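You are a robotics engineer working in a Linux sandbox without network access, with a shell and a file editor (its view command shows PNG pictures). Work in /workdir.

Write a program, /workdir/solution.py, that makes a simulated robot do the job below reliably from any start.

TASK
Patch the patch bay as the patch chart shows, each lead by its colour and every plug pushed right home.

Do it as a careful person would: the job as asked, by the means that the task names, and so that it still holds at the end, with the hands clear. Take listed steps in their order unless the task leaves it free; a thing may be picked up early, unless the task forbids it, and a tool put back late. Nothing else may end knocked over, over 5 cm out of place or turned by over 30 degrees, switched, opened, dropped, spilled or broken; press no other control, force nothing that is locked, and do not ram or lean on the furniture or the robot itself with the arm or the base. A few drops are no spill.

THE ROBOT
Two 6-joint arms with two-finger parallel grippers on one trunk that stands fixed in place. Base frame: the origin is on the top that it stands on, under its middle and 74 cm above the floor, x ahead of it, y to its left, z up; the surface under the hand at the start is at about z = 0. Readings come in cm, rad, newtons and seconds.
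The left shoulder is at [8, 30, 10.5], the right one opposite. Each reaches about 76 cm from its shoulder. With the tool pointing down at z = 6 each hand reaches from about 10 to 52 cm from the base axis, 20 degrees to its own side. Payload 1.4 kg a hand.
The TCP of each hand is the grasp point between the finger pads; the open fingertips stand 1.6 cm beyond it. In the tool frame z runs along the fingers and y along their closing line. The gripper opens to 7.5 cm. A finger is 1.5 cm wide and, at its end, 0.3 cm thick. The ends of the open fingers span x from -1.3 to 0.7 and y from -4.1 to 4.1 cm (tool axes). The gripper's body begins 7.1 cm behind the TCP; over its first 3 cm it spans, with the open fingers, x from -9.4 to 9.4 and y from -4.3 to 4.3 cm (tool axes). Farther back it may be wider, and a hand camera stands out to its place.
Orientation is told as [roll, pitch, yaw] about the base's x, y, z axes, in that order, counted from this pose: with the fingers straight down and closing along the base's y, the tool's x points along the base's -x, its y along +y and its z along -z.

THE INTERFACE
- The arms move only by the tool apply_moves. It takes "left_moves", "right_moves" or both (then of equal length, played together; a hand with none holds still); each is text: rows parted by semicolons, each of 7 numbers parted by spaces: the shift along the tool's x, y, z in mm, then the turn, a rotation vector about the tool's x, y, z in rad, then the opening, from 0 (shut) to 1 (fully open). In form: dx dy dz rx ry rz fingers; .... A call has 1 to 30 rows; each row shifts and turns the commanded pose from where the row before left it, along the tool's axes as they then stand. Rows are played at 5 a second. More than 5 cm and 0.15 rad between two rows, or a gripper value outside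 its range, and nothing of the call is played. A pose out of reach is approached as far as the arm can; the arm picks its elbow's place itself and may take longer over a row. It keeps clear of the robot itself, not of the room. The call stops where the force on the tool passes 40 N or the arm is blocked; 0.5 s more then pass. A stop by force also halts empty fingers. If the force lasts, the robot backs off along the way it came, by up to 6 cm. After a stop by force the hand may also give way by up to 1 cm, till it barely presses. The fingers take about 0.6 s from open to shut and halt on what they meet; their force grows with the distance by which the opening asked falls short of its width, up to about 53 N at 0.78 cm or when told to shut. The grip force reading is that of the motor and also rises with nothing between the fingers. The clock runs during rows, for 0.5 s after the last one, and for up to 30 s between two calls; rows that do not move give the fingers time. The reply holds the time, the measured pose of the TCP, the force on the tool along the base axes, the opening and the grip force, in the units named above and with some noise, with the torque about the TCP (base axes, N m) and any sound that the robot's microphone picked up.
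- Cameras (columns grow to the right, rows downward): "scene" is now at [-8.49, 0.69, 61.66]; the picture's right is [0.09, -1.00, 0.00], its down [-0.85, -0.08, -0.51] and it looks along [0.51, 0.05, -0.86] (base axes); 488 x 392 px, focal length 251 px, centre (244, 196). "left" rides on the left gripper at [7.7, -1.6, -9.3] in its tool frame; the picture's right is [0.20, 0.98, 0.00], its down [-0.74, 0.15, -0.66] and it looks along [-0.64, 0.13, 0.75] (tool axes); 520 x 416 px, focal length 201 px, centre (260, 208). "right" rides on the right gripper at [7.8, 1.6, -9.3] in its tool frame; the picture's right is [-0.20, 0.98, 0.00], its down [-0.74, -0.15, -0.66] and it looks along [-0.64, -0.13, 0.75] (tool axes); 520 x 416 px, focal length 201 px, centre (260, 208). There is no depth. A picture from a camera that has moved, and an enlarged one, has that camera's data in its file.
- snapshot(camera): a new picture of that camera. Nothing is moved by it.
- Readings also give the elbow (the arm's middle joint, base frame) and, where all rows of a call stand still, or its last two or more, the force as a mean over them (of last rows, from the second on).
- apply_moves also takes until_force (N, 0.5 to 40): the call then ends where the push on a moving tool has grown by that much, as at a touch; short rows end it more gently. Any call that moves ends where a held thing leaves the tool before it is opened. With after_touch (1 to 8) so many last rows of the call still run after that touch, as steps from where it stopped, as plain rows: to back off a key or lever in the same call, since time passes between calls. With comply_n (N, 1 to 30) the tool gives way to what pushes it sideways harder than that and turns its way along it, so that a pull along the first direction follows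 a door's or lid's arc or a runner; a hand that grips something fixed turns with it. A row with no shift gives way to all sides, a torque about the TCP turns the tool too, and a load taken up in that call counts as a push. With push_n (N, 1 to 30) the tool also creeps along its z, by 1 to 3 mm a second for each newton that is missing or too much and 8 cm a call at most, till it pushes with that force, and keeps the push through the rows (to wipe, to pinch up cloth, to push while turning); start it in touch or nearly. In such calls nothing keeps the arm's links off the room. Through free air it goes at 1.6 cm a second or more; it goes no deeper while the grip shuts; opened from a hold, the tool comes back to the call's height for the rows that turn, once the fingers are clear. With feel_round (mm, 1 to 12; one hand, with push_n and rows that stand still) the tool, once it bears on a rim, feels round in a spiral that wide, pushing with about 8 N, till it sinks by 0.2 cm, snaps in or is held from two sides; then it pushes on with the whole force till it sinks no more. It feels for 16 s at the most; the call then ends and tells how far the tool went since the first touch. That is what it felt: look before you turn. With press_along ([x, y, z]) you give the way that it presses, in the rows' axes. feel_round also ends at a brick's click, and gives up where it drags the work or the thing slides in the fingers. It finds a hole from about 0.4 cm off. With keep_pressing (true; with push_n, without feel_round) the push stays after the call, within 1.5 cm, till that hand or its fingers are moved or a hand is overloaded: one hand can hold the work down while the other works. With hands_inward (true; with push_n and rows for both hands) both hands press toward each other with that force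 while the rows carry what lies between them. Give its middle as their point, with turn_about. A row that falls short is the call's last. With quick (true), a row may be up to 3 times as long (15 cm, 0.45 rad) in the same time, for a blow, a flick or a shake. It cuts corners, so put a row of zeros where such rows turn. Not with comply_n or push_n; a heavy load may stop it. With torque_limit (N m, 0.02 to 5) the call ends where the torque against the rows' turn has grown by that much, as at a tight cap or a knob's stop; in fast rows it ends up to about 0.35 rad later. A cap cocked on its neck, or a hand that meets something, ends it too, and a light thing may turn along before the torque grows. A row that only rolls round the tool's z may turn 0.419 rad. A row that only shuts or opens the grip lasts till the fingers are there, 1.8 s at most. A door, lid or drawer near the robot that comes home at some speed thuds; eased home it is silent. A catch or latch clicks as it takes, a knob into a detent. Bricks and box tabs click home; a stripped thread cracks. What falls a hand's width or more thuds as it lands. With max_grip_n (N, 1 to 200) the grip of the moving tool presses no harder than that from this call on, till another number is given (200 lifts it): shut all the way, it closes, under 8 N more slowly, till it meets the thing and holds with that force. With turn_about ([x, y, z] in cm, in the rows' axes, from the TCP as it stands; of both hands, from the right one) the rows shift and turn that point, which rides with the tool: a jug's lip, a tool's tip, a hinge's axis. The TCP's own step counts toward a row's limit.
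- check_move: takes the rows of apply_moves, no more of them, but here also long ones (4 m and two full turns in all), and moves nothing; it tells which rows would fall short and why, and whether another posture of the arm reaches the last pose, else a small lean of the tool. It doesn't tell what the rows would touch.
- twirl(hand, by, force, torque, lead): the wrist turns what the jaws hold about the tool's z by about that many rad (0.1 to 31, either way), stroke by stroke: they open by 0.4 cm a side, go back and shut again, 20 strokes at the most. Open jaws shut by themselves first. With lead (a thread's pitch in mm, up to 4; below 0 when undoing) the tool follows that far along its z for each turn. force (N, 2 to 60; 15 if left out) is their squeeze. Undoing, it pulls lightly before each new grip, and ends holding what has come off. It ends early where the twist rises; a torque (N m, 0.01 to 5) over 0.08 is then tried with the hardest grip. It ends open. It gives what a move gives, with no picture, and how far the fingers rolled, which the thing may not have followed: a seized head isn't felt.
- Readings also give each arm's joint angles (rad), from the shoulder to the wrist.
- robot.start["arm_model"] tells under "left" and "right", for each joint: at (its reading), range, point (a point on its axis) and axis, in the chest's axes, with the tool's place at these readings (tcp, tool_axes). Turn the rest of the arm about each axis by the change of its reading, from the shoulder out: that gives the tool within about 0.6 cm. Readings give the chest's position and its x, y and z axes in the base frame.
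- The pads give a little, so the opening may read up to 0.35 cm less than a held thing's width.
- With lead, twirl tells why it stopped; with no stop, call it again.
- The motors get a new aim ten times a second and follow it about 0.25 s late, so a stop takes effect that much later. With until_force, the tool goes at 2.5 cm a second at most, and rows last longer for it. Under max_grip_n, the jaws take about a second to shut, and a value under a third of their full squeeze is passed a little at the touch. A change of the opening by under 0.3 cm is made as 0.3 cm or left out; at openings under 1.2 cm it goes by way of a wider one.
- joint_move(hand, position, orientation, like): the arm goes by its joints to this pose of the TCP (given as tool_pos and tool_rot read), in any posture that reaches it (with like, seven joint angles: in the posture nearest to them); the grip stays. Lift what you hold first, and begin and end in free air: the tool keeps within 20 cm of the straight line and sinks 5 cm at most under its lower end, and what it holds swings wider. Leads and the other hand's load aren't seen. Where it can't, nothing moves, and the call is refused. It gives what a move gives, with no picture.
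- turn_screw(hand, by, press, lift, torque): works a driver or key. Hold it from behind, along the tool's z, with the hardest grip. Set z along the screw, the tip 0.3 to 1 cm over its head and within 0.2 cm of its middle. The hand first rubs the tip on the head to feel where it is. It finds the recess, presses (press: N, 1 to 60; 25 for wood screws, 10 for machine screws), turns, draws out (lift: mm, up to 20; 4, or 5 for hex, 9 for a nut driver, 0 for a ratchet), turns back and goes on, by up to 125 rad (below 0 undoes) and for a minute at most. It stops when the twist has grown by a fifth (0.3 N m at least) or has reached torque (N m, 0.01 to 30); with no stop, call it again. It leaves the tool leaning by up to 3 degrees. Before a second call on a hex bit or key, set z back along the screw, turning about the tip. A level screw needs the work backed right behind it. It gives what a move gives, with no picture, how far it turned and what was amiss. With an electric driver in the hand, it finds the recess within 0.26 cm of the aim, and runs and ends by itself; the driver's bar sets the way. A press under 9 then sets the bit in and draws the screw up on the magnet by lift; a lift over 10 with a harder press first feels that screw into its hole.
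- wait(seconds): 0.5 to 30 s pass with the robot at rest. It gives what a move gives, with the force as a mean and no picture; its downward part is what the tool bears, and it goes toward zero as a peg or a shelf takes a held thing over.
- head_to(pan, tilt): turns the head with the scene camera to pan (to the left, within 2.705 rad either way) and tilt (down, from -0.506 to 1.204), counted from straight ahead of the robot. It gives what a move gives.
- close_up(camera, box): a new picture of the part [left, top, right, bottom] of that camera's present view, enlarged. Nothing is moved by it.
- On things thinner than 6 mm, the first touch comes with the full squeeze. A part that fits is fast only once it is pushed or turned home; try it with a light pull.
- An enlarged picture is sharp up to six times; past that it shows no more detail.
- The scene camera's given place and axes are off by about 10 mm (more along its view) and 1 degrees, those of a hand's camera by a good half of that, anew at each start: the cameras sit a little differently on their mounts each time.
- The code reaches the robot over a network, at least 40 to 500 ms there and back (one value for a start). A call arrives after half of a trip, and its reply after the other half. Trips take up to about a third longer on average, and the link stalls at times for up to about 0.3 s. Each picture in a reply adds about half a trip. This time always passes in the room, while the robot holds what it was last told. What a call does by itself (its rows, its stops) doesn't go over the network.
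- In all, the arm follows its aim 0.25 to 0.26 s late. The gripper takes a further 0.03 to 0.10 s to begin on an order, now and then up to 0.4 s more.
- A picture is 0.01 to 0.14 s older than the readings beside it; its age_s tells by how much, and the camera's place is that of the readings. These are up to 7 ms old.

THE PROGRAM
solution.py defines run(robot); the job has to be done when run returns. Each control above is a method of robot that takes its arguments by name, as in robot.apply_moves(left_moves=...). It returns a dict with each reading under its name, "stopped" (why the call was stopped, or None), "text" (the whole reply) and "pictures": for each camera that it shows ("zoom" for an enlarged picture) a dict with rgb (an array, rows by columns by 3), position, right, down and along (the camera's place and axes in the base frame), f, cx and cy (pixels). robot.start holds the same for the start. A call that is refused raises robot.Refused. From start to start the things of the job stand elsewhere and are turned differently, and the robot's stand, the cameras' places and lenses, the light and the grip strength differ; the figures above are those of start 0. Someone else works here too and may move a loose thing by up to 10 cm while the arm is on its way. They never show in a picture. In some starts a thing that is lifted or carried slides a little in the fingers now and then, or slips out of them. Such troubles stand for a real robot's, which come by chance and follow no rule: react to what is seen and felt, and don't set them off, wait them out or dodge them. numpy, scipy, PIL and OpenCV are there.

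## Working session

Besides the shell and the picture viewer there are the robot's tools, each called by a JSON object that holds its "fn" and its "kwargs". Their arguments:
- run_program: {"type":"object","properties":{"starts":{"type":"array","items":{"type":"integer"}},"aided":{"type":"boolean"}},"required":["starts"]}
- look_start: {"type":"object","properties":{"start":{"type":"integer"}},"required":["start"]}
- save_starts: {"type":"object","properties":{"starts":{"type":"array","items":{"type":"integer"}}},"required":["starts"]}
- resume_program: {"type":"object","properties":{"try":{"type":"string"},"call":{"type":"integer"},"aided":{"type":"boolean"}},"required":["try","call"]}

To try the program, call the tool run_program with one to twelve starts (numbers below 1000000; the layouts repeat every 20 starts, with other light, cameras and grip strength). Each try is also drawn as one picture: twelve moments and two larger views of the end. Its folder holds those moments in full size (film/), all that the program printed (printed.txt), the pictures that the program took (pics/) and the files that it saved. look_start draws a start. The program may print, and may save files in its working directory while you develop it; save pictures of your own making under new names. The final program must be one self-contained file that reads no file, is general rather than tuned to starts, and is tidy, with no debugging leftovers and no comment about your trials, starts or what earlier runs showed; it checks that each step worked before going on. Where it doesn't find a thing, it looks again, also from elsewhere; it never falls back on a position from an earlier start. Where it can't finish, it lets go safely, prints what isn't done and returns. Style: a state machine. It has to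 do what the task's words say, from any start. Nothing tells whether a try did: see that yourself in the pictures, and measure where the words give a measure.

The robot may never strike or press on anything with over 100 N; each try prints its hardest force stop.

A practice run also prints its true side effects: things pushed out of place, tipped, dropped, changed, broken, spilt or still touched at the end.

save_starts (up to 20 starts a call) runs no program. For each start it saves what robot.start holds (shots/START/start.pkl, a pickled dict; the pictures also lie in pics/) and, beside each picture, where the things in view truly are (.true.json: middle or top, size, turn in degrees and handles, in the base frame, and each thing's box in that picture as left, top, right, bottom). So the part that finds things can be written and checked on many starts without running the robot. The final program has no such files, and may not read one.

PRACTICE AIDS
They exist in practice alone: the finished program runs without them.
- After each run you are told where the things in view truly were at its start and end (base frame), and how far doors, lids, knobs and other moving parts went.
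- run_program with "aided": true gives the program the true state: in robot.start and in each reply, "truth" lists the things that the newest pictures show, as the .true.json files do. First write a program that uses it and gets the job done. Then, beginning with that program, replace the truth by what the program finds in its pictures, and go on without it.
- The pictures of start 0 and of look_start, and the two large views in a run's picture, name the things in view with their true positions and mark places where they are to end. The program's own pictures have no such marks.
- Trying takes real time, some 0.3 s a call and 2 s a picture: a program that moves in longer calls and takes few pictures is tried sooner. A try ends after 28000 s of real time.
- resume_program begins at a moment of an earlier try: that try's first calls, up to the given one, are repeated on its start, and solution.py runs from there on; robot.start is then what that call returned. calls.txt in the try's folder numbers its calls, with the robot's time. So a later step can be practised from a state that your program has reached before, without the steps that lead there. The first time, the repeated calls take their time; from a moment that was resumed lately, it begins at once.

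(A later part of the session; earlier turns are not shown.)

```bash
cd /workdir && ls runs | tail -14; for d in runs/043_*; do echo $d; grep -E "^(drawn|draw |SETBACK|NOTE|===== (DRAW|REVISIT|SHIFT|SEARCH))" $d/log.txt | cut -c1-190 | head -0; grep -c SETBACK $d/log.txt; done; grep -E "^(drawn|draw |SETBACK|NOTE|===== (DRAW|REVISIT|SHIFT|SEARCH|AIM|PULL|RELEASE))" runs/043_start128/log.txt | cut -c1-200
```

```text
041_start112
041_start117
042_start120
042_start121
042_start122
042_start123
043_start128
043_start129
043_start130
043_start131
043_start133
043_start134
043_start135
043_start136
runs/043_start128
17
runs/043_start129
0
runs/043_start130
0
runs/043_start131
16
runs/043_start133
16
runs/043_start134
2
runs/043_start135
11
runs/043_start136
3
===== DRAW yellow None 75.70
draw [ 17.83 -15.52  33.52] -70 [18.   12.35  7.74] -90 [ 0.   -0.71 -0.71] likely [18.  -6.   0.7] False
drawn [-3.57 -4.28 -0.  ] -22 [22.28 -3.57 -0.  ]
===== AIM yellow None 113.70
===== RELEASE yellow (0 2) 139.50
===== AIM yellow (0 2) 175.80
===== RELEASE yellow (1 4) 203.80
===== DRAW green (1 4) 271.60
draw [ 17.83 -15.52  33.52] -70 [18.   12.35  7.74] -90 [ 0.   -0.71 -0.71] likely [18.  -6.   0.7] False
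drawn [-5.06 12.81  0.  ] -15 [ 5.19 -5.06  0.  ]
SETBACK APPROACH the green plug lies where the right hand cannot take it
===== DRAW green (1 4) 296.40
draw [ 25.11 -11.66  33.6 ] -70 [18.15 14.87  7.8 ] -40 [ 0.  0. -1.] likely [14.46  8.68  0.7 ] True
drawn [ 2.19 -2.35  0.  ] 15 [ 8.02 -3.55  0.  ]
SETBACK APPROACH the green plug lies where the right hand cannot take it
===== DRAW green (1 4) 328.80
draw [ 17.86 -12.62  33.6 ] -70 [18.15 14.87  7.8 ] -40 [ 0.  0. -1.] likely [14.45  6.98  0.7 ] True
drawn [-0.46 -0.68  0.  ] 8 [ 8.7  -4.01  0.  ]
SETBACK APPROACH the green plug lies where the right hand cannot take it
===== DRAW green (1 4) 359.40
draw [ 27.07 -14.57  33.52] -70 [20.   12.35  7.74] -90 [ 0.   -0.71 -0.71] likely [18.38  2.56  0.7 ] True
drawn [ 3.45  0.33 -0.  ] -15 [ 9.27 -0.59 -0.  ]
===== AIM green (1 4) 403.20
===== PULL green (1 1) 470.10
SETBACK PULL the green plug doesn't go home
===== AIM green (1 1) 478.80
===== RELEASE green (1 1) 550.00
===== AIM green (1 1) 588.10
===== RELEASE green (0 4) 620.30
===== DRAW white (0 4) 688.50
draw [19.86  3.62 33.6 ] 70 [ 20.   -24.35   7.74] 90 [ 0.    0.71 -0.71] likely [20.  -6.   0.7] False
drawn [4.47 8.44 0.  ] -15 [26.44 -4.47  0.  ]
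===== AIM white (0 4) 728.10
===== RELEASE white (0 5) 756.90
===== AIM white (0 5) 794.80
===== RELEASE white (1 3) 890.90
===== DRAW blue (1 3) 953.90
draw [19.86  3.62 33.6 ] 70 [ 20.   -24.35   7.74] 90 [ 0.    0.71 -0.71] likely [20.  -6.   0.7] False
drawn [1.82 5.4  0.  ] 23 [23.4  -1.82  0.  ]
===== AIM blue (1 3) 987.00
===== RELEASE blue (0 1) 1016.80
===== AIM blue (0 1) 1055.50
===== RELEASE blue (1 0) 1090.00
===== SHIFT red (1 0) 1120.70
===== DRAW red (1 0) 1181.60
draw [ 17.86 -12.62  33.6 ] -70 [18.   15.35  7.74] -90 [ 0.   -0.71 -0.71] likely [18.  -3.   0.7] False
drawn [0. 0. 0.] 0 [18. -0.  0.]
SETBACK APPROACH the red plug isn't where it was seen
===== DRAW red (1 0) 1221.60
draw [ 19.83 -18.52  33.52] -70 [20.    9.35  7.74] -90 [ 0.   -0.71 -0.71] likely [20.  -9.   0.7] False
drawn [0. 0. 0.] 0 [18. -0.  0.]
SETBACK APPROACH the red plug isn't where it was seen
===== DRAW red (1 0) 1261.20
draw [ 19.83 -18.52  33.52] -70 [20.    9.35  7.74] -90 [ 0.   -0.71 -0.71] likely [20.  -9.   0.7] False
drawn [0. 0. 0.] 0 [18. -0.  0.]
SETBACK APPROACH the red plug isn't where it was seen
===== DRAW red (1 0) 1299.60
draw [17.86 -9.62 33.6 ] -70 [18.   18.35  7.74] -90 [ 0.   -0.71 -0.71] likely [18.   0.   0.7] False
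drawn [ 0.43 15.99  0.  ] -8 [2.01 0.43 0.  ]
SETBACK APPROACH the red plug lies where the right hand cannot take it
===== DRAW red (1 0) 1322.50
draw [17.86 -9.62 33.6 ] -70 [18.   18.35  7.74] -90 [ 0.   -0.71 -0.71] likely [18.   0.   0.7] False
drawn [ 0.17 16.19  0.  ] -8 [1.81 0.17 0.  ]
SETBACK APPROACH the red plug lies where the right hand cannot take it
===== SHIFT red (1 0) 1391.10
NOTE stalled
===== DRAW red (1 0) 1474.90
draw [ 17.83 -15.52  33.52] -70 [18.   12.35  7.74] -90 [ 0.   -0.71 -0.71] likely [18.  -6.   0.7] False
drawn [ 4.52 13.3   0.  ] -8 [4.7  4.52 0.  ]
SETBACK APPROACH the red plug lies where the right hand cannot take it
===== DRAW red (1 0) 1497.80
draw [ 19.07 -14.57  33.52] -70 [11.66 12.09  7.74] -15 [ 0.68 -0.18 -0.71] likely [17.58  8.62  0.7 ] True
drawn [0. 0. 0.] 0 [4.7  4.52 0.  ]
SETBACK APPROACH the red plug lies where the right hand cannot take it
===== DRAW red (1 0) 1541.50
draw [ 13.83 -18.52  33.52] -70 [13.66  9.09  7.74] -15 [ 0.68 -0.18 -0.71] likely [20.53 11.38  0.7 ] True
drawn [0. 0. 0.] 0 [-2.38  6.53 -0.  ]
SETBACK APPROACH the red plug lies where the right hand cannot take it
===== DRAW red (1 0) 1575.50
draw [ 15.83 -18.52  33.52] -70 [16.    9.35  7.74] -90 [ 0.   -0.71 -0.71] likely [16.  -9.   0.7] False
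drawn [ 4.22 12.96  0.  ] -15 [5.04 4.22 0.  ]
SETBACK APPROACH the red plug lies where the right hand cannot take it
===== DRAW red (1 0) 1601.70
draw [ 25.83 -14.77  33.52] -70 [11.66  9.09  7.74] -15 [ 0.68 -0.18 -0.71] likely [18.18  6.74  0.7 ] True
drawn [0. 0. 0.] 0 [5.04 4.22 0.  ]
SETBACK APPROACH the red plug lies where the right hand cannot take it
===== SHIFT red (1 0) 1690.20
SETBACK PICK something holds the right hand back
===== SHIFT red (1 0) 1753.50
===== SHIFT red (1 0) 1792.90
===== DRAW red (1 0) 1879.70
draw [ 25.83 -11.77  33.52] -70 [11.66 12.09  7.74] -15 [ 0.68 -0.18 -0.71] likely [21.   -3.59  0.7 ] False
drawn [-6.29 11.8  -0.  ] -15 [ 4.64  0.45 -0.  ]
SETBACK APPROACH the red plug lies where the right hand cannot take it
===== AIM red (1 0) 1904.10
===== RELEASE red (0 0) 1931.50
===== REVISIT red (0 0) 1942.90
===== PULL red (0 0) 1963.90
===== AIM red (0 0) 1971.20
===== RELEASE red (0 0) 2000.80
===== REVISIT red (0 0) 2013.30
===== PULL red (0 0) 2036.50
===== AIM red (0 0) 2043.60
===== RELEASE red (0 0) 2070.40
===== REVISIT red (0 0) 2082.60
===== PULL red (0 0) 2106.10
===== AIM red (0 0) 2113.50
===== RELEASE red (0 0) 2140.20
===== REVISIT red (0 0) 2152.40
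===== PULL red (0 0) 2175.80
===== AIM red (0 0) 2183.40
===== RELEASE red (0 0) 2205.50
===== REVISIT red (0 0) 2217.10
===== PULL red (0 0) 2236.90
===== AIM red (0 0) 2244.20
===== RELEASE red (0 0) 2287.70
SETBACK APPROACH the red plug isn't where it was seen
```

```bash
cd /workdir && cat > v/t64.py <<'E'
import re,sys,glob
# list the survey pictures right before each 'drawn' line
for d in sorted(glob.glob('runs/04[23]_*')):
    pics=[];col=None
    for l in open(d+'/log.txt'):
        if l.startswith('===== '): col=l.split()[2]
        m=re.match(r'  pic (\d+) survey',l)
        if m: pics.append(int(m[1]))
        if l.startswith('drawn'):
            v=re.findall(r'\[([^\]]*)\]',l)[-1].split()
            print(d[-3:],col,pics[-2:],v[:2])
E
python3 v/t64.py | awk '{print}' | head -150
```

```text
120 blue [18, 19] ['24.45', '1.75']
120 red [98, 99] ['24.12', '0.72']
120 green [147, 148] ['20.84', '0.01']
120 yellow [190, 191] ['22.64', '-0.']
120 white [232, 233] ['22.72', '-4.13']
121 yellow [18, 19] ['20.33', '-1.63']
121 red [60, 61] ['21.39', '2.13']
121 blue [102, 103] ['24.75', '0.64']
121 green [142, 143] ['12.54', '-2.39']
121 white [196, 197] ['20.28', '7.28']
122 yellow [23, 24] ['24.97', '-0.95']
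122 red [64, 65] ['21.59', '1.79']
122 green [106, 107] ['20.85', '8.62']
122 blue [190, 191] ['22.45', '-2.95']
122 white [240, 241] ['-29.25', '3.32']
122 white [242, 243] ['18.', '-0.']
122 white [246, 247] ['18.', '-0.']
122 white [250, 251] ['23.3', '-10.16']
122 white [252, 253] ['26.48', '-4.31']
122 white [264, 265] ['19.19', '3.99']
122 white [267, 268] ['17.07', '4.76']
123 red [23, 24] ['16.52', '-2.43']
123 yellow [65, 66] ['23.37', '-0.95']
123 white [106, 107] ['16.05', '5.51']
123 green [150, 151] ['6.35', '-2.15']
123 green [152, 153] ['11.94', '-1.42']
123 blue [193, 194] ['23.85', '-6.79']
128 yellow [13, 14] ['22.28', '-3.57']
128 green [53, 54] ['5.19', '-5.06']
128 green [55, 56] ['8.02', '-3.55']
128 green [57, 58] ['8.7', '-4.01']
128 green [59, 60] ['9.27', '-0.59']
128 white [136, 137] ['26.44', '-4.47']
128 blue [203, 204] ['23.4', '-1.82']
128 red [249, 250] ['18.', '-0.']
128 red [253, 254] ['18.', '-0.']
128 red [257, 258] ['18.', '-0.']
128 red [261, 262] ['2.01', '0.43']
128 red [263, 264] ['1.81', '0.17']
128 red [286, 287] ['4.7', '4.52']
128 red [288, 289] ['4.7', '4.52']
128 red [292, 293] ['-2.38', '6.53']
128 red [294, 295] ['5.04', '4.22']
128 red [296, 297] ['5.04', '4.22']
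128 red [335, 336] ['4.64', '0.45']
129 yellow [13, 14] ['19.06', '-5.88']
129 green [54, 55] ['20.83', '14.22']
129 blue [94, 95] ['23.78', '-8.02']
129 white [135, 136] ['14.76', '5.71']
129 red [188, 189] ['20.53', '0.58']
130 yellow [13, 14] ['24.34', '1.04']
130 red [53, 54] ['14.48', '-3.66']
130 green [92, 93] ['23.65', '3.13']
130 blue [132, 133] ['22.46', '-3.54']
130 white [177, 178] ['17.71', '3.3']
131 yellow [12, 13] ['24.57', '2.05']
131 red [64, 65] ['23.4', '-1.47']
131 blue [106, 107] ['11.7', '-3.16']
131 blue [108, 109] ['13.28', '0.66']
131 blue [110, 111] ['17.36', '0.75']
131 green [154, 155] ['24.52', '-0.7']
131 green [287, 288] ['6.55', '-2.11']
131 green [289, 290] ['6.85', '-2.85']
131 green [291, 292] ['6.4', '-2.85']
131 green [293, 294] ['6.42', '-3.19']
131 green [295, 296] ['5.4', '-3.35']
131 green [311, 312] ['11.83', '0.35']
131 white [385, 386] ['11.54', '3.01']
131 white [387, 388] ['13.89', '3.6']
133 yellow [13, 14] ['24.28', '0.38']
133 red [56, 57] ['27.42', '-8.29']
133 blue [108, 109] ['20.02', '-2.58']
133 green [149, 150] ['21.12', '-4.29']
133 green [232, 233] ['-0.36', '0.71']
133 green [234, 235] ['18.', '-0.']
133 green [238, 239] ['6.25', '1.89']
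133 green [240, 241] ['6.21', '1.82']
133 green [242, 243] ['6.25', '1.69']
133 green [255, 256] ['12.9', '0.69']
133 white [297, 298] ['7.16', '4.39']
133 white [299, 300] ['11.84', '4.41']
133 white [301, 302] ['19.37', '3.46']
134 yellow [12, 13] ['23.75', '4.82']
134 red [53, 54] ['23.75', '-1.93']
134 green [117, 118] ['7.43', '-2.41']
134 green [119, 120] ['11.28', '-3.17']
134 blue [159, 160] ['18.99', '-0.21']
134 white [200, 201] ['22.25', '-6.55']
135 green [18, 19] ['19.68', '2.52']
135 red [68, 69] ['24.31', '-2.08']
135 yellow [109, 110] ['24.04', '8.18']
135 yellow [111, 112] ['23.69', '8.65']
135 yellow [113, 114] ['23.98', '8.45']
135 yellow [115, 116] ['24.48', '4.69']
135 yellow [117, 118] ['28.55', '8.36']
135 yellow [133, 134] ['22.26', '6.96']
135 yellow [137, 138] ['23.15', '4.09']
135 yellow [139, 140] ['23.93', '6.12']
135 blue [228, 229] ['23.99', '-2.34']
135 white [270, 271] ['21.78', '-0.19']
136 red [13, 14] ['26.47', '0.31']
136 blue [52, 53] ['24.97', '-2.55']
136 yellow [100, 101] ['25.04', '6.1']
136 yellow [102, 103] ['24.23', '6.43']
136 yellow [104, 105] ['24.32', '6.59']
136 yellow [106, 107] ['26.19', '5.48']
136 green [155, 156] ['23.06', '-2.98']
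136 white [199, 200] ['11.', '-3.23']
```

```bash
cd /workdir && cat mt.py; rm -f v/a.png; r=runs; python3 mt.py v/a.png 4 0.95 $r/043_start128/m054_survey.jpg $r/043_start131/m288_survey.jpg $r/043_start133/m239_survey.jpg $r/043_start134/m118_survey.jpg $r/042_start123/m151_survey.jpg $r/043_start133/m297_survey.jpg $r/043_start131/m106_survey.jpg $r/043_start131/m385_survey.jpg
```

```text
#!/usr/bin/env python3
"""mt.py out cols scale files... : montage"""
import sys, cv2, numpy as np, os
out, cols, sc = sys.argv[1], int(sys.argv[2]), float(sys.argv[3])
ims=[]
for f in sys.argv[4:]:
    im=cv2.imread(f)
    im=cv2.resize(im,None,fx=sc,fy=sc,interpolation=cv2.INTER_AREA if sc<1 else cv2.INTER_CUBIC)
    cv2.putText(im,os.path.basename(f)[:-4],(3,14),0,0.45,(0,255,255),1)
    ims.append(im)
H=max(i.shape[0] for i in ims); W=max(i.shape[1] for i in ims)
rows=(len(ims)+cols-1)//cols
M=np.zeros((rows*H,cols*W,3),np.uint8)
for k,i in enumerate(ims):
    M[(k//cols)*H:(k//cols)*H+i.shape[0],(k%cols)*W:(k%cols)*W+i.shape[1]]=i
cv2.imwrite(out,M)
```

View /workdir/v/a.png

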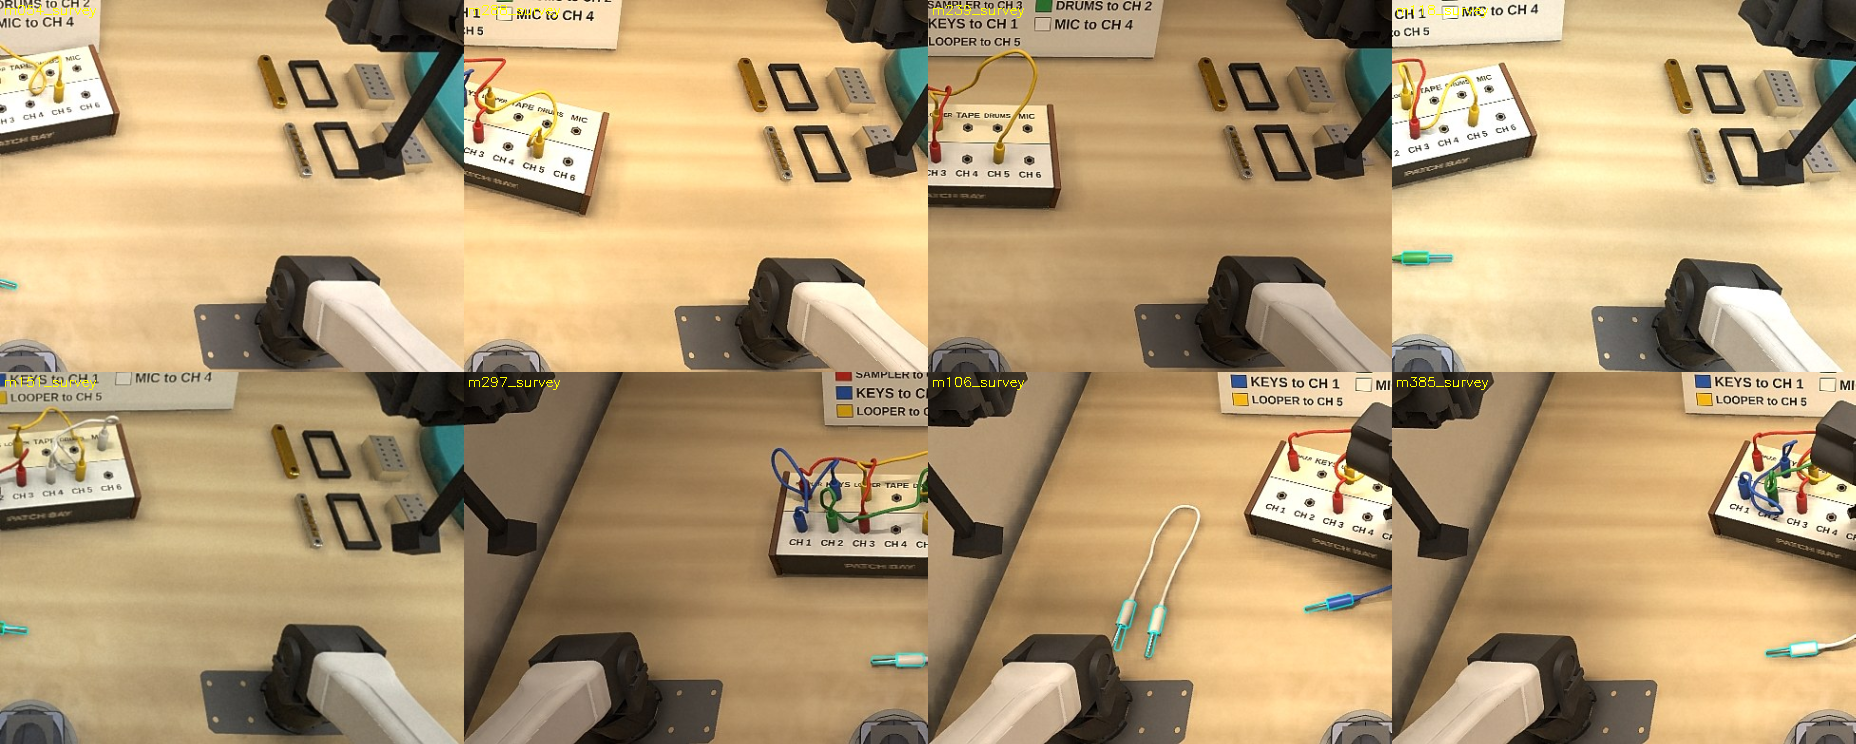

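```bash
cd /workdir && rm -f v/a.png; r=runs; python3 mt.py v/a.png 4 0.95 $r/043_start128/m053_survey.jpg $r/043_start131/m287_survey.jpg $r/043_start133/m238_survey.jpg $r/043_start134/m117_survey.jpg $r/042_start123/m150_survey.jpg $r/043_start133/m298_survey.jpg $r/043_start131/m107_survey.jpg $r/043_start131/m386_survey.jpg
```

```text
(no output)
```

View /workdir/v/a.png

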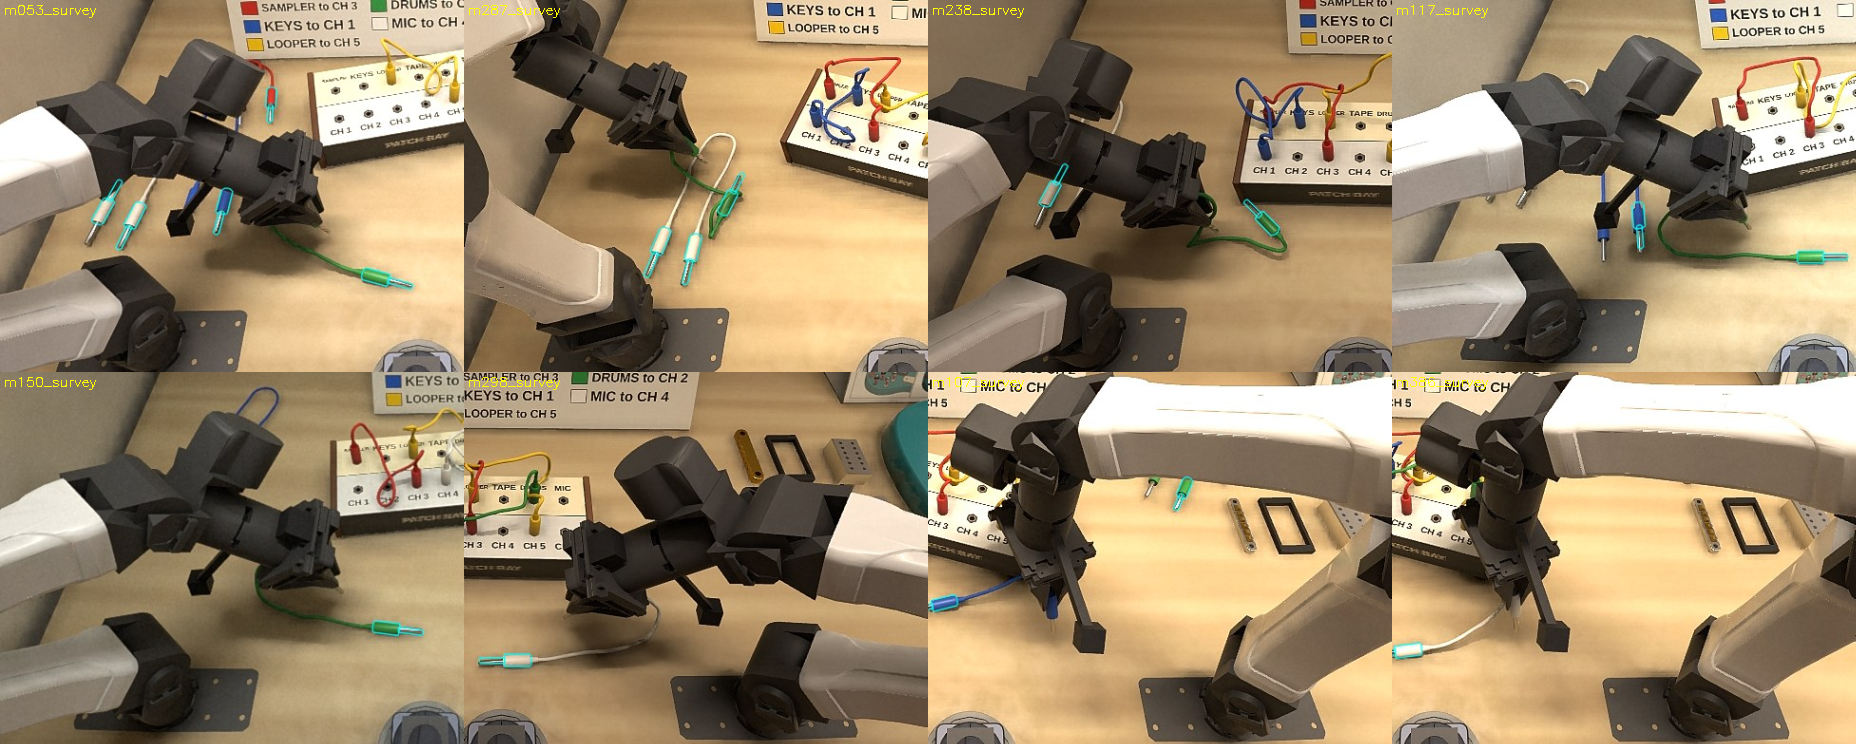

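```bash
cd /workdir && rm -f v/a.png; r=runs/043_start128; python3 mt.py v/a.png 4 0.95 $r/m055_survey.jpg $r/m057_survey.jpg $r/m059_survey.jpg $r/m249_survey.jpg $r/m261_survey.jpg $r/m286_survey.jpg $r/m294_survey.jpg $r/m335_survey.jpg; ls runs | grep -E "start(8|28|48|68|88|108)$"; grep -E "^(drawn|draw |SETBACK|NOTE|===== (DRAW|REVISIT|SHIFT|SEARCH|AIM|PULL|RELEASE))" runs/041_start108/log.txt | grep -A3 red | cut -c1-200
```

```text
010_start8
041_start108
SETBACK ENTER a move was cut short: stopped in row 5 (left hand): the held thing left the tool; the commanded pose is now the measured one
NOTE recover back_off a move was cut short: out of reach
===== DRAW white (0 5) 1334.40
draw [12.72 11.64 33.6 ] 85 [ 20.15 -14.87   7.8 ] 40 [ 0.  0. -1.] likely [18.73 -8.24  0.95] True
--
===== SHIFT red (1 3) 1500.50
===== DRAW red (1 3) 1563.40
draw [ 19.86 -12.62  33.6 ] -70 [20.   15.35  7.74] -90 [ 0.   -0.71 -0.71] likely [20.  -3.   0.7] False
drawn [-0.02 15.57  0.  ] -30 [ 2.43 -0.02  0.  ]
SETBACK APPROACH the red plug lies where the right hand cannot take it
===== DRAW red (1 3) 1585.70
draw [ 27.83 -11.77  33.52] -70 [14.  11.8  7.8] -90 [ 0.  0. -1.] likely [15.2   9.89  0.7 ] True
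drawn [-0.96  1.06  0.  ] -30 [ 1.03 -0.32  0.  ]
SETBACK APPROACH the red plug lies where the right hand cannot take it
===== DRAW red (1 3) 1610.30
draw [ 19.83 -18.52  33.52] -70 [20.15  8.87  7.8 ] -40 [ 0.  0. -1.] likely [19.68  7.97  0.7 ] True
drawn [-1.2 -2.4  0. ] 45 [ 3.42 -1.52  0.  ]
SETBACK APPROACH the red plug lies where the right hand cannot take it
===== DRAW red (1 3) 1633.60
draw [ 17.83 -18.52  33.52] -70 [17.66  9.09  7.74] -15 [ 0.68 -0.18 -0.71] likely [16.48  5.58  0.7 ] True
drawn [ 1.37 -1.01  0.  ] 15 [ 4.43 -0.15  0.  ]
SETBACK APPROACH the red plug lies where the right hand cannot take it
===== DRAW red (1 3) 1658.30
draw [ 25.07 -14.57  33.52] -70 [18.   12.35  7.74] -90 [ 0.   -0.71 -0.71] likely [19.    7.68  0.7 ] True
drawn [-0.55  1.79 -0.  ] -37 [ 2.56 -0.22  0.  ]
SETBACK APPROACH the red plug lies where the right hand cannot take it
===== DRAW red (1 3) 1754.40
draw [19.86 -6.62 33.6 ] -70 [20.   21.35  7.74] -90 [ 0.   -0.71 -0.71] likely [20.   3.   0.7] False
drawn [ 1.03 10.81  0.  ] -53 [7.19 1.03 0.  ]
SETBACK APPROACH the red plug lies where the right hand cannot take it
===== DRAW red (1 3) 1790.20
draw [ 27.83 -14.77  33.52] -70 [14.15  8.87  7.8 ] -40 [ 0.  0. -1.] likely [15.47  6.12  0.7 ] True
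drawn [ 3.77 -4.08 -0.  ] 0 [ 8.65  1.05 -0.  ]
SETBACK APPROACH the red plug lies where the right hand cannot take it
===== DRAW red (1 3) 1815.80
draw [ 29.83 -14.77  33.52] -70 [15.66  9.09  7.74] -15 [ 0.68 -0.18 -0.71] likely [21.24  2.04  0.7 ] True
drawn [0. 0. 0.] 0 [ 8.65  1.05 -0.  ]
SETBACK APPROACH the red plug lies where the right hand cannot take it
===== DRAW red (1 3) 1854.10
draw [ 25.83 -14.77  33.52] -70 [11.66  9.09  7.74] -15 [ 0.68 -0.18 -0.71] likely [16.78  8.32  0.7 ] True
drawn [ 1.32 -3.13 -0.  ] -15 [ 6.35  3.38 -0.  ]
===== AIM red (1 3) 1895.60
===== RELEASE red (0 0) 1921.50
===== AIM red (0 0) 1958.30
NOTE forced C2
SETBACK ENTER the red plug has left the fingers
===== REVISIT red (0 0) 1984.20
===== PULL red (0 0) 2006.40
===== DRAW red (0 0) 2013.20
draw [ 19.83 -18.52  33.52] -70 [20.    9.35  7.74] -90 [ 0.   -0.71 -0.71] likely [20.  -9.   0.7] False
drawn [-7.93 10.62  0.  ] -83 [ 7.38 -7.93  0.  ]
SETBACK APPROACH the red plug lies where the right hand cannot take it
===== AIM red (0 0) 2035.20
===== RELEASE red (0 0) 2112.30
```

View /workdir/v/a.png

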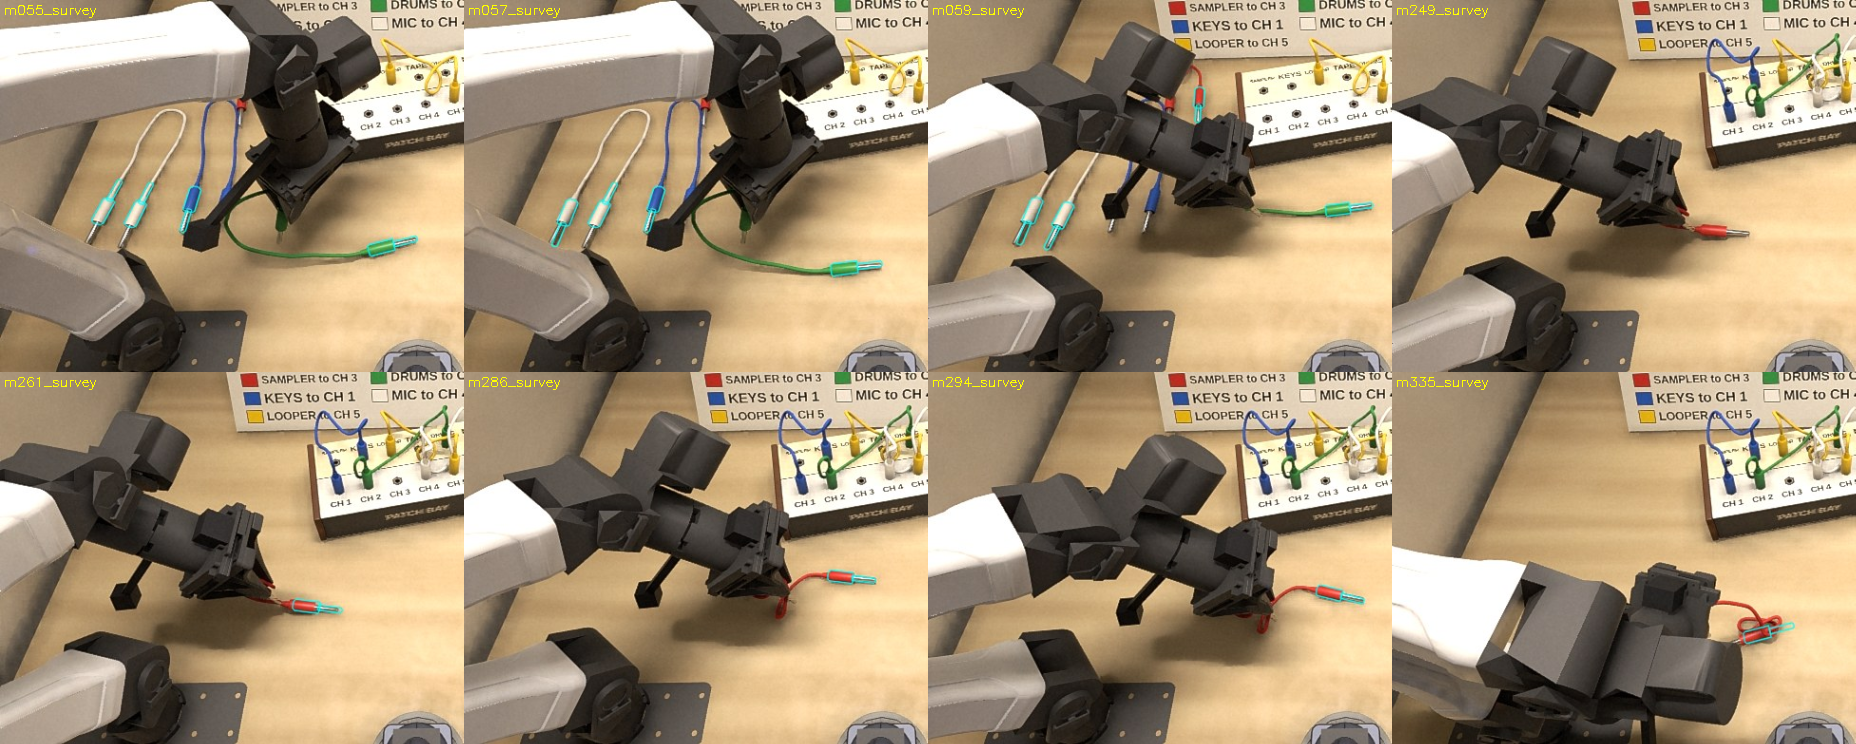

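```bash
cd /workdir && grep -E "^(drawn|draw |SETBACK|NOTE|grasp|hover|scene bay|===== (DRAW|REVISIT|SHIFT|SEARCH|AIM|PULL|RELEASE))" runs/043_start136/log.txt | sed -n '/DRAW yellow/,/RELEASE yellow/p' | cut -c1-200; echo; grep -E "^(drawn|draw |SETBACK|NOTE|grasp|hover|scene bay|===== (DRAW|REVISIT|SHIFT|SEARCH|AIM|PULL|RELEASE))" runs/043_start135/log.txt | sed -n '/DRAW yellow/,/RELEASE yellow/p' | cut -c1-200; grep -h "scene bay" runs/043_start136/log.txt | head -3;  grep -h "scene bay" runs/043_start135/log.txt | head -3
cat > v/t65.py <<'E'
import re,glob,numpy as np
B=[]
for d in sorted(glob.glob('runs/04[123]_*')):
    second=False;b=None
    for l in open(d+'/log.txt'):
        if l.startswith('===== DRAW'): second=True;b=None
        if l.startswith('grasp') and second: b=(l.split()[3],[float(x) for x in re.findall(r'\[([^\]]*)\]',l)[-1].split()])
        if l.startswith('===== AIM') and second:
            if b: B.append([1 if b[0]=='left' else -1,*b[1][:2]])
            second=False
B=np.array(B)
for s in (1,-1):
    x=B[B[:,0]==s][:,1:]; print(s,len(x),x.mean(0),x.std(0),np.abs(x).max(0))
E
python3 v/t65.py
```

```text
===== DRAW yellow (1 0) 476.80
draw [12.72 -8.64 33.6 ] -85 [20.   18.35  7.74] -90 [ 0.   -0.71 -0.71] likely [15.34  0.61  0.7 ] False
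drawn [ 4.07 -8.38  0.  ] 30 [25.04  6.1   0.  ]
SETBACK APPROACH the yellow plug lies where the right hand cannot take it
===== DRAW yellow (1 0) 502.00
draw [12.72 -8.64 33.6 ] -85 [20.   18.35  7.74] -90 [ 0.   -0.71 -0.71] likely [19.41 -7.76  0.7 ] True
drawn [ 0.53  0.7  -0.  ] 0 [24.23  6.43  0.  ]
SETBACK APPROACH the yellow plug lies where the right hand cannot take it
===== DRAW yellow (1 0) 531.90
draw [12.72 -8.64 33.6 ] -85 [20.   18.35  7.74] -90 [ 0.   -0.71 -0.71] likely [19.94 -7.07  0.7 ] True
drawn [ 0.13 -0.13  0.  ] 0 [24.32  6.59  0.  ]
SETBACK APPROACH the yellow plug lies where the right hand cannot take it
===== DRAW yellow (1 0) 562.80
draw [ 13.83 -18.52  33.52] -70 [14.01  9.    7.83] -15 [ 0.25 -0.07 -0.97] likely [ 20.59 -15.32   0.7 ] True
drawn [-1.11 -1.87 -0.  ] 7 [26.19  5.48  0.  ]
grasp True -2.30 right [ 21.76 -20.67   1.55] [ 0.27  0.21 -0.94] 2.20 bias [0. 0. 0.]
hover (((0.80 1.20 -0.00) -53 0.98))
grasp True -2.30 right [ 21.76 -20.67   1.55] [ 0.27  0.21 -0.94] 2.20 bias [ 0.75  1.18 -0.  ]
grasp True -2.30 right [ 21.82 -20.63   1.55] [ 0.27  0.21 -0.94] 2.20 bias [0.73 0.97 0.  ]
===== AIM yellow (1 0) 607.40
===== RELEASE yellow (0 2) 650.20

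===== DRAW yellow (0 0) 502.10
draw [12.72 -8.64 33.6 ] -85 [20.   18.35  7.74] -90 [ 0.   -0.71 -0.71] likely [15.34  0.61  0.7 ] False
drawn [ 6.34 -7.95  0.  ] 22 [24.04  8.18  0.  ]
SETBACK APPROACH the yellow plug lies where the right hand cannot take it
===== DRAW yellow (0 0) 527.50
draw [12.72 -8.64 33.6 ] -85 [20.   18.35  7.74] -90 [ 0.   -0.71 -0.71] likely [21.68 -7.34  0.7 ] True
drawn [0.54 0.22 0.  ] -8 [23.69  8.65  0.  ]
SETBACK APPROACH the yellow plug lies where the right hand cannot take it
===== DRAW yellow (0 0) 556.80
draw [12.72 -8.64 33.6 ] -85 [20.   18.35  7.74] -90 [ 0.   -0.71 -0.71] likely [22.22 -7.12  0.7 ] True
drawn [-0.27 -0.23  0.  ] 8 [23.98  8.45  0.  ]
SETBACK APPROACH the yellow plug lies where the right hand cannot take it
===== DRAW yellow (0 0) 586.60
draw [ 15.83 -18.52  33.52] -70 [16.01  9.    7.83] -15 [ 0.25 -0.07 -0.97] likely [ 24.45 -14.98   0.7 ] True
drawn [-3.76 -0.5   0.  ] -8 [24.48  4.69  0.  ]
SETBACK APPROACH the yellow plug lies where the right hand cannot take it
===== DRAW yellow (0 0) 617.00
draw [ 12.72 -11.64  33.6 ] -85 [20.  14.8  7.8] -90 [ 0.  0. -1.] likely [18.2  -9.86  0.7 ] True
drawn [ 2.49 -4.88  0.  ] 15 [28.55  8.36  0.  ]
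SETBACK APPROACH the yellow plug lies where the right hand cannot take it
scene bay [29.69 -5.24  5.81] -4.00 19.40
grasp True -3.20 left [21.81 16.28  1.6 ] [ 0.  0. -1.] 2.20 bias [0. 0. 0.]
hover (((0.70 1.00 -0.00) 150 0.88))
grasp True -3.20 left [21.51 15.83  1.6 ] [ 0.  0. -1.] 2.20 bias [ 0.66  0.96 -0.  ]
grasp True -3.20 left [21.55 15.87  1.64] [-0.01  0.   -1.  ] 2.20 bias [0.54 1.32 0.  ]
===== DRAW yellow (0 0) 715.10
draw [19.07 17.57 33.52] 70 [11.73 -9.23  7.74] 40 [ 0.54  0.45 -0.71] likely [16.66  8.39  0.7 ] False
drawn [-5.62  5.92 -0.  ] 30 [22.26  6.96 -0.  ]
grasp True 0.60 left [ 9.86 18.1   1.61] [ 0.11  0.24 -0.96] 2.20 bias [0. 0. 0.]
hover (((2.10 1.40 0.00) 105 0.90))
grasp True 0.80 left [12.36 19.62  1.62] [-0.38  0.11 -0.92] 2.20 bias [0. 0. 0.]
SETBACK PICK the yellow plug lies where the left hand cannot take it
===== DRAW yellow (0 0) 753.80
draw [13.83 18.52 33.52] 70 [14.   -9.18  7.81] 90 [ 0.    0.5  -0.87] likely [14.   9.   0.7] False
drawn [-4.09  5.15 -0.  ] 8 [23.15  4.09 -0.  ]
SETBACK APPROACH the yellow plug lies where the left hand cannot take it
===== DRAW yellow (0 0) 783.20
draw [17.86 12.62 33.6 ] 70 [ 18.   -14.99   7.83] 90 [ 0.    0.26 -0.97] likely [13.91  8.15  0.7 ] True
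drawn [-2.03  0.78  0.  ] 0 [23.93  6.12  0.  ]
grasp True -3.10 left [11.64 13.08  1.55] [-0.34 -0.04 -0.94] 2.20 bias [0. 0. 0.]
hover (((0.40 1.40 -0.00) 105 0.98))
grasp True -3.10 left [11.1  13.02  1.55] [-0.33 -0.09 -0.94] 2.20 bias [ 0.37  1.4  -0.  ]
grasp True -3.10 left [11.38 12.95  2.13] [-0.35  0.03 -0.93] 2.20 bias [0.82 1.37 0.  ]
===== AIM yellow (0 0) 821.60
===== RELEASE yellow (1 4) 846.90
scene bay [29.28 -3.13  5.68] -1.40 11.40
scene bay [28.92 -2.44  5.8 ] -1.40 23.90
scene bay [28.92 -2.44  5.81] -1.40 19.80
scene bay [31.03 -4.15  7.16] -4.10 11.30
scene bay [29.7  -5.25  5.8 ] -4.00 23.70
scene bay [29.7  -5.25  5.8 ] -4.00 23.20
1 47 [-0.30659574  0.07404255] [0.69719583 0.76400028] [2.04 1.71]
-1 39 [-0.07307692  0.06692308] [0.63010847 0.79614505] [1.25 2.09]
```

```bash
cd /workdir && ls runs/043_start128 | grep -v "^m[0-9]" ; cat v/t61.py | head -40; grep -n -A14 "===== PRESS green (0 4)" runs/043_start128/log.txt | cut -c1-170; grep -h released runs/043_*/log.txt | awk '{printf $2" "}'
```

```text
calls.txt
film
film.png
log.txt
pics
printed.txt
solution.py
exec(open('/workdir/v/dev.py').read())
note=mark=lambda *a,**k:None
class A:
    give=Arm.give
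    def __init__(s,side,pose,gap,load): s.side,s.pose,s.gap,s.load,s.opening,s.hand=side,pose,gap,load,0,str(side)
st=pickle.load(open(glob.glob('/workdir/shots/*/start.pkl')[0],'rb'))
ax=np.array([np.sin(np.radians(28)),0,np.cos(np.radians(28))])
L=A(1,Pose(np.array([20.02,24.3,7.79]),tool_axes(-90,45)),1.24,Plug(np.array([-.21,.11,.93]),ax,1))
pl=Plug(np.array([18,11.83,.75]),unit([-0.02,-1,-0.04]),1); g=across_plug(pl,PIN_GRIP,1,6,0)
R=A(-1,Pose(np.array([17.66,7.58,4.71]),g.R),.5,within(pl,g))
p=Pose(np.array(st['left_tool_pos']),Rotation.from_euler('xyz',st['left_tool_rot']).as_matrix()@FINGERS_DOWN)
L.lens=View(st['pictures']['left']).within(p)
room=Room({1:L,-1:R}); room.bay=Pose(np.array([37.45,-2.89,5.8]),about_z(-6.6)); room.edges=[(42.3,.02),(-90,0)]
room.seated={(0,2):'y',(1,4):'y',(1,2):'r',(0,0):'r',(0,1):'b',(1,0):'b'}
yaw=plugging_way(room,L,(1,1),L.load)[1]; print(yaw)
goal=over_jack(room.bay,(1,1),L.load,yaw,7); goal=eased(1,shifted(goal,-7*heading(yaw)@room.bay.R.T)); print(goal.p)
wait=Pose(np.array([23.11,-17.33,15]),tool_axes(60,25))
w=in_step({a:route(room,a,a.pose,p,alone=True) for a,p in((R,wait),(L,goal))})
for k,(r,l) in enumerate(zip(w[R],w[L]),1):
    fr,fl=Figure(-1,r,.5,R.load),Figure(1,l,1.3,L.load)
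    print(k,r.p,l.p,l.R[:,2],'rears %.1f'%np.linalg.norm(rear(placed(R.load,r))-rear(placed(L.load,l))),'apart %.1f'%fr.apart(fl),'clear %.1f'%room.clearance(1,l,1.3,L.load,alone=True),'arch %.1f'%room.in_arches(1,l),joints_for(1,l))
619:===== PRESS green (0 4) 611.00
620-  mv 615.9 l [41.21 -5.07  8.89] lag [-3.21  3.3  -5.79] F [ 2 -3 13] gap 1.21
621-follow 0.34 0.49 0.51 [-0.    0.02 -0.03] MOVED
622-  pic 124 jack
623-jack True 4.20 0.43 tip [ 0.05 -0.   -2.06] root [ 0.04 -0.05  0.94] skew [1.13 1.3  0.  ]
624-press 14  1.19 2.02
625-  mv 620.3 l [41.15 -5.1   7.84] lag [-4.48  4.51 -7.64] F [ 2 -2 19] gap 1.17 heard: snap
626-follow 0.29 0.74 0.57 [0.12 0.02 0.02] MOVED
627-  pic 125 jack
628-jack True 3.50 0.23 tip [ 0.1   0.05 -3.  ] root [ 0.06 -0.01  0.  ] skew [1.13 0.82 0.01]
629-press 18 snap 2.05 2.96
630-===== RELEASE green (0 4) 620.30
631-  mv 623.5 l [41.3  -5.36  8.32] lag [-0.15  0.26 -0.48] F [-5  5 -1] gap 1.17
632-  mv 625.3 l [41.37 -5.36  8.48] lag [-0.22  0.26 -0.64] F [-1  0  0] gap 2.46
633-follow 0.11 0.68 0.54 [0.12 0.02 0.13] MOVED
3.02 3.05 2.99 2.86 2.98 2.98 3.02 3.02 3.24 3.20 3.25 3.15 3.04 3.12 3.02 3.02 2.89 3.01 2.87 2.99 3.02 3.08 3.11 3.03 3.03 3.02 3.00 3.01 3.02 3.01 3.01 2.99 3.00 3.04 3.02 3.03 3.00 2.97 2.94 3.00 3.02 3.03 3.00 3.04 3.10 3.02 3.01 3.00 3.01 3.02 3.01 2.98 2.90 3.03 3.21 3.09 3.00 3.02 2.99 3.05 3.03 3.01 2.99 3.00 3.03 3.03 3.02 3.03 3.02 3.01 3.00 3.08 3.00 3.03 3.09 2.91 3.00 3.02 3.01 3.01 3.00 3.01 3.00 3.04 3.05 3.04 
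```

```bash
cd /workdir && sed -n 633,640p runs/043_start128/log.txt | cut -c1-170; grep -n -B3 -E "released 2\.(8|90|91|94)" runs/043_*/log.txt | grep -E "pic|released|jack " | cut -c1-170; rm -f v/a.png; r=runs/043_start128; python3 mt.py v/a.png 3 1.2 $r/m124_jack.jpg $r/m125_jack.jpg $r/m126_jack.jpg
```

```text
follow 0.11 0.68 0.54 [0.12 0.02 0.13] MOVED
  pic 126 jack
jack True 2.60 0.28 tip [ 0.22  0.03 -2.92] root [ 0.11 -0.02  0.08] skew [1.55 0.85 0.02]
released 2.86
  mv 628.4 l [40.57 -4.48 15.19] lag [-0.47  0.1   0.74] F [ 0  0 -3] gap 2.46
===== SURVEY green (0 4) 628.40
  mv 633.5 l [25.69 30.05 31.99] lag [ 0.18 -0.06  0.03] F [ 1 -2  3] gap 2.46
scene bay [37.35  3.28  5.79] 11.90 18.40
runs/043_start128/log.txt-634-  pic 126 jack
runs/043_start128/log.txt-635-jack True 2.60 0.28 tip [ 0.22  0.03 -2.92] root [ 0.11 -0.02  0.08] skew [1.55 0.85 0.02]
runs/043_start128/log.txt:636:released 2.86
runs/043_start129/log.txt-343-  pic 68 jack
runs/043_start129/log.txt-344-jack True 9.40 0.02 tip [ 0.16  0.04 -2.98] root [0.15 0.03 0.02] skew [-4.95 -2.35 -0.05]
runs/043_start129/log.txt:345:released 2.89
runs/043_start129/log.txt-543-  pic 108 jack
runs/043_start129/log.txt-544-jack True 4.00 0.06 tip [ 0.41  0.31 -3.14] root [ 0.36  0.26 -0.14] skew [-1.45  2.12 -0.01]
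runs/043_start129/log.txt:545:released 2.87
runs/043_start131/log.txt-649-  pic 124 jack
runs/043_start131/log.txt-650-jack True 3.40 0.33 tip [ 0.42 -0.16 -3.28] root [ 0.42 -0.07 -0.28] skew [-2.58 -0.18 -0.02]
runs/043_start131/log.txt:651:released 2.94
runs/043_start133/log.txt-1450-  pic 270 jack
runs/043_start133/log.txt-1451-jack True 10.80 0.11 tip [ 0.33  0.07 -3.08] root [ 0.33  0.07 -0.08] skew [ 0.05 -0.46  0.  ]
runs/043_start133/log.txt:1452:released 2.90
runs/043_start135/log.txt-1600-  pic 306 jack
runs/043_start135/log.txt-1601-jack True 7.40 0.04 tip [ 0.36  0.21 -3.1 ] root [ 0.33  0.2  -0.1 ] skew [0.22 3.46 0.01]
runs/043_start135/log.txt:1602:released 2.91
```

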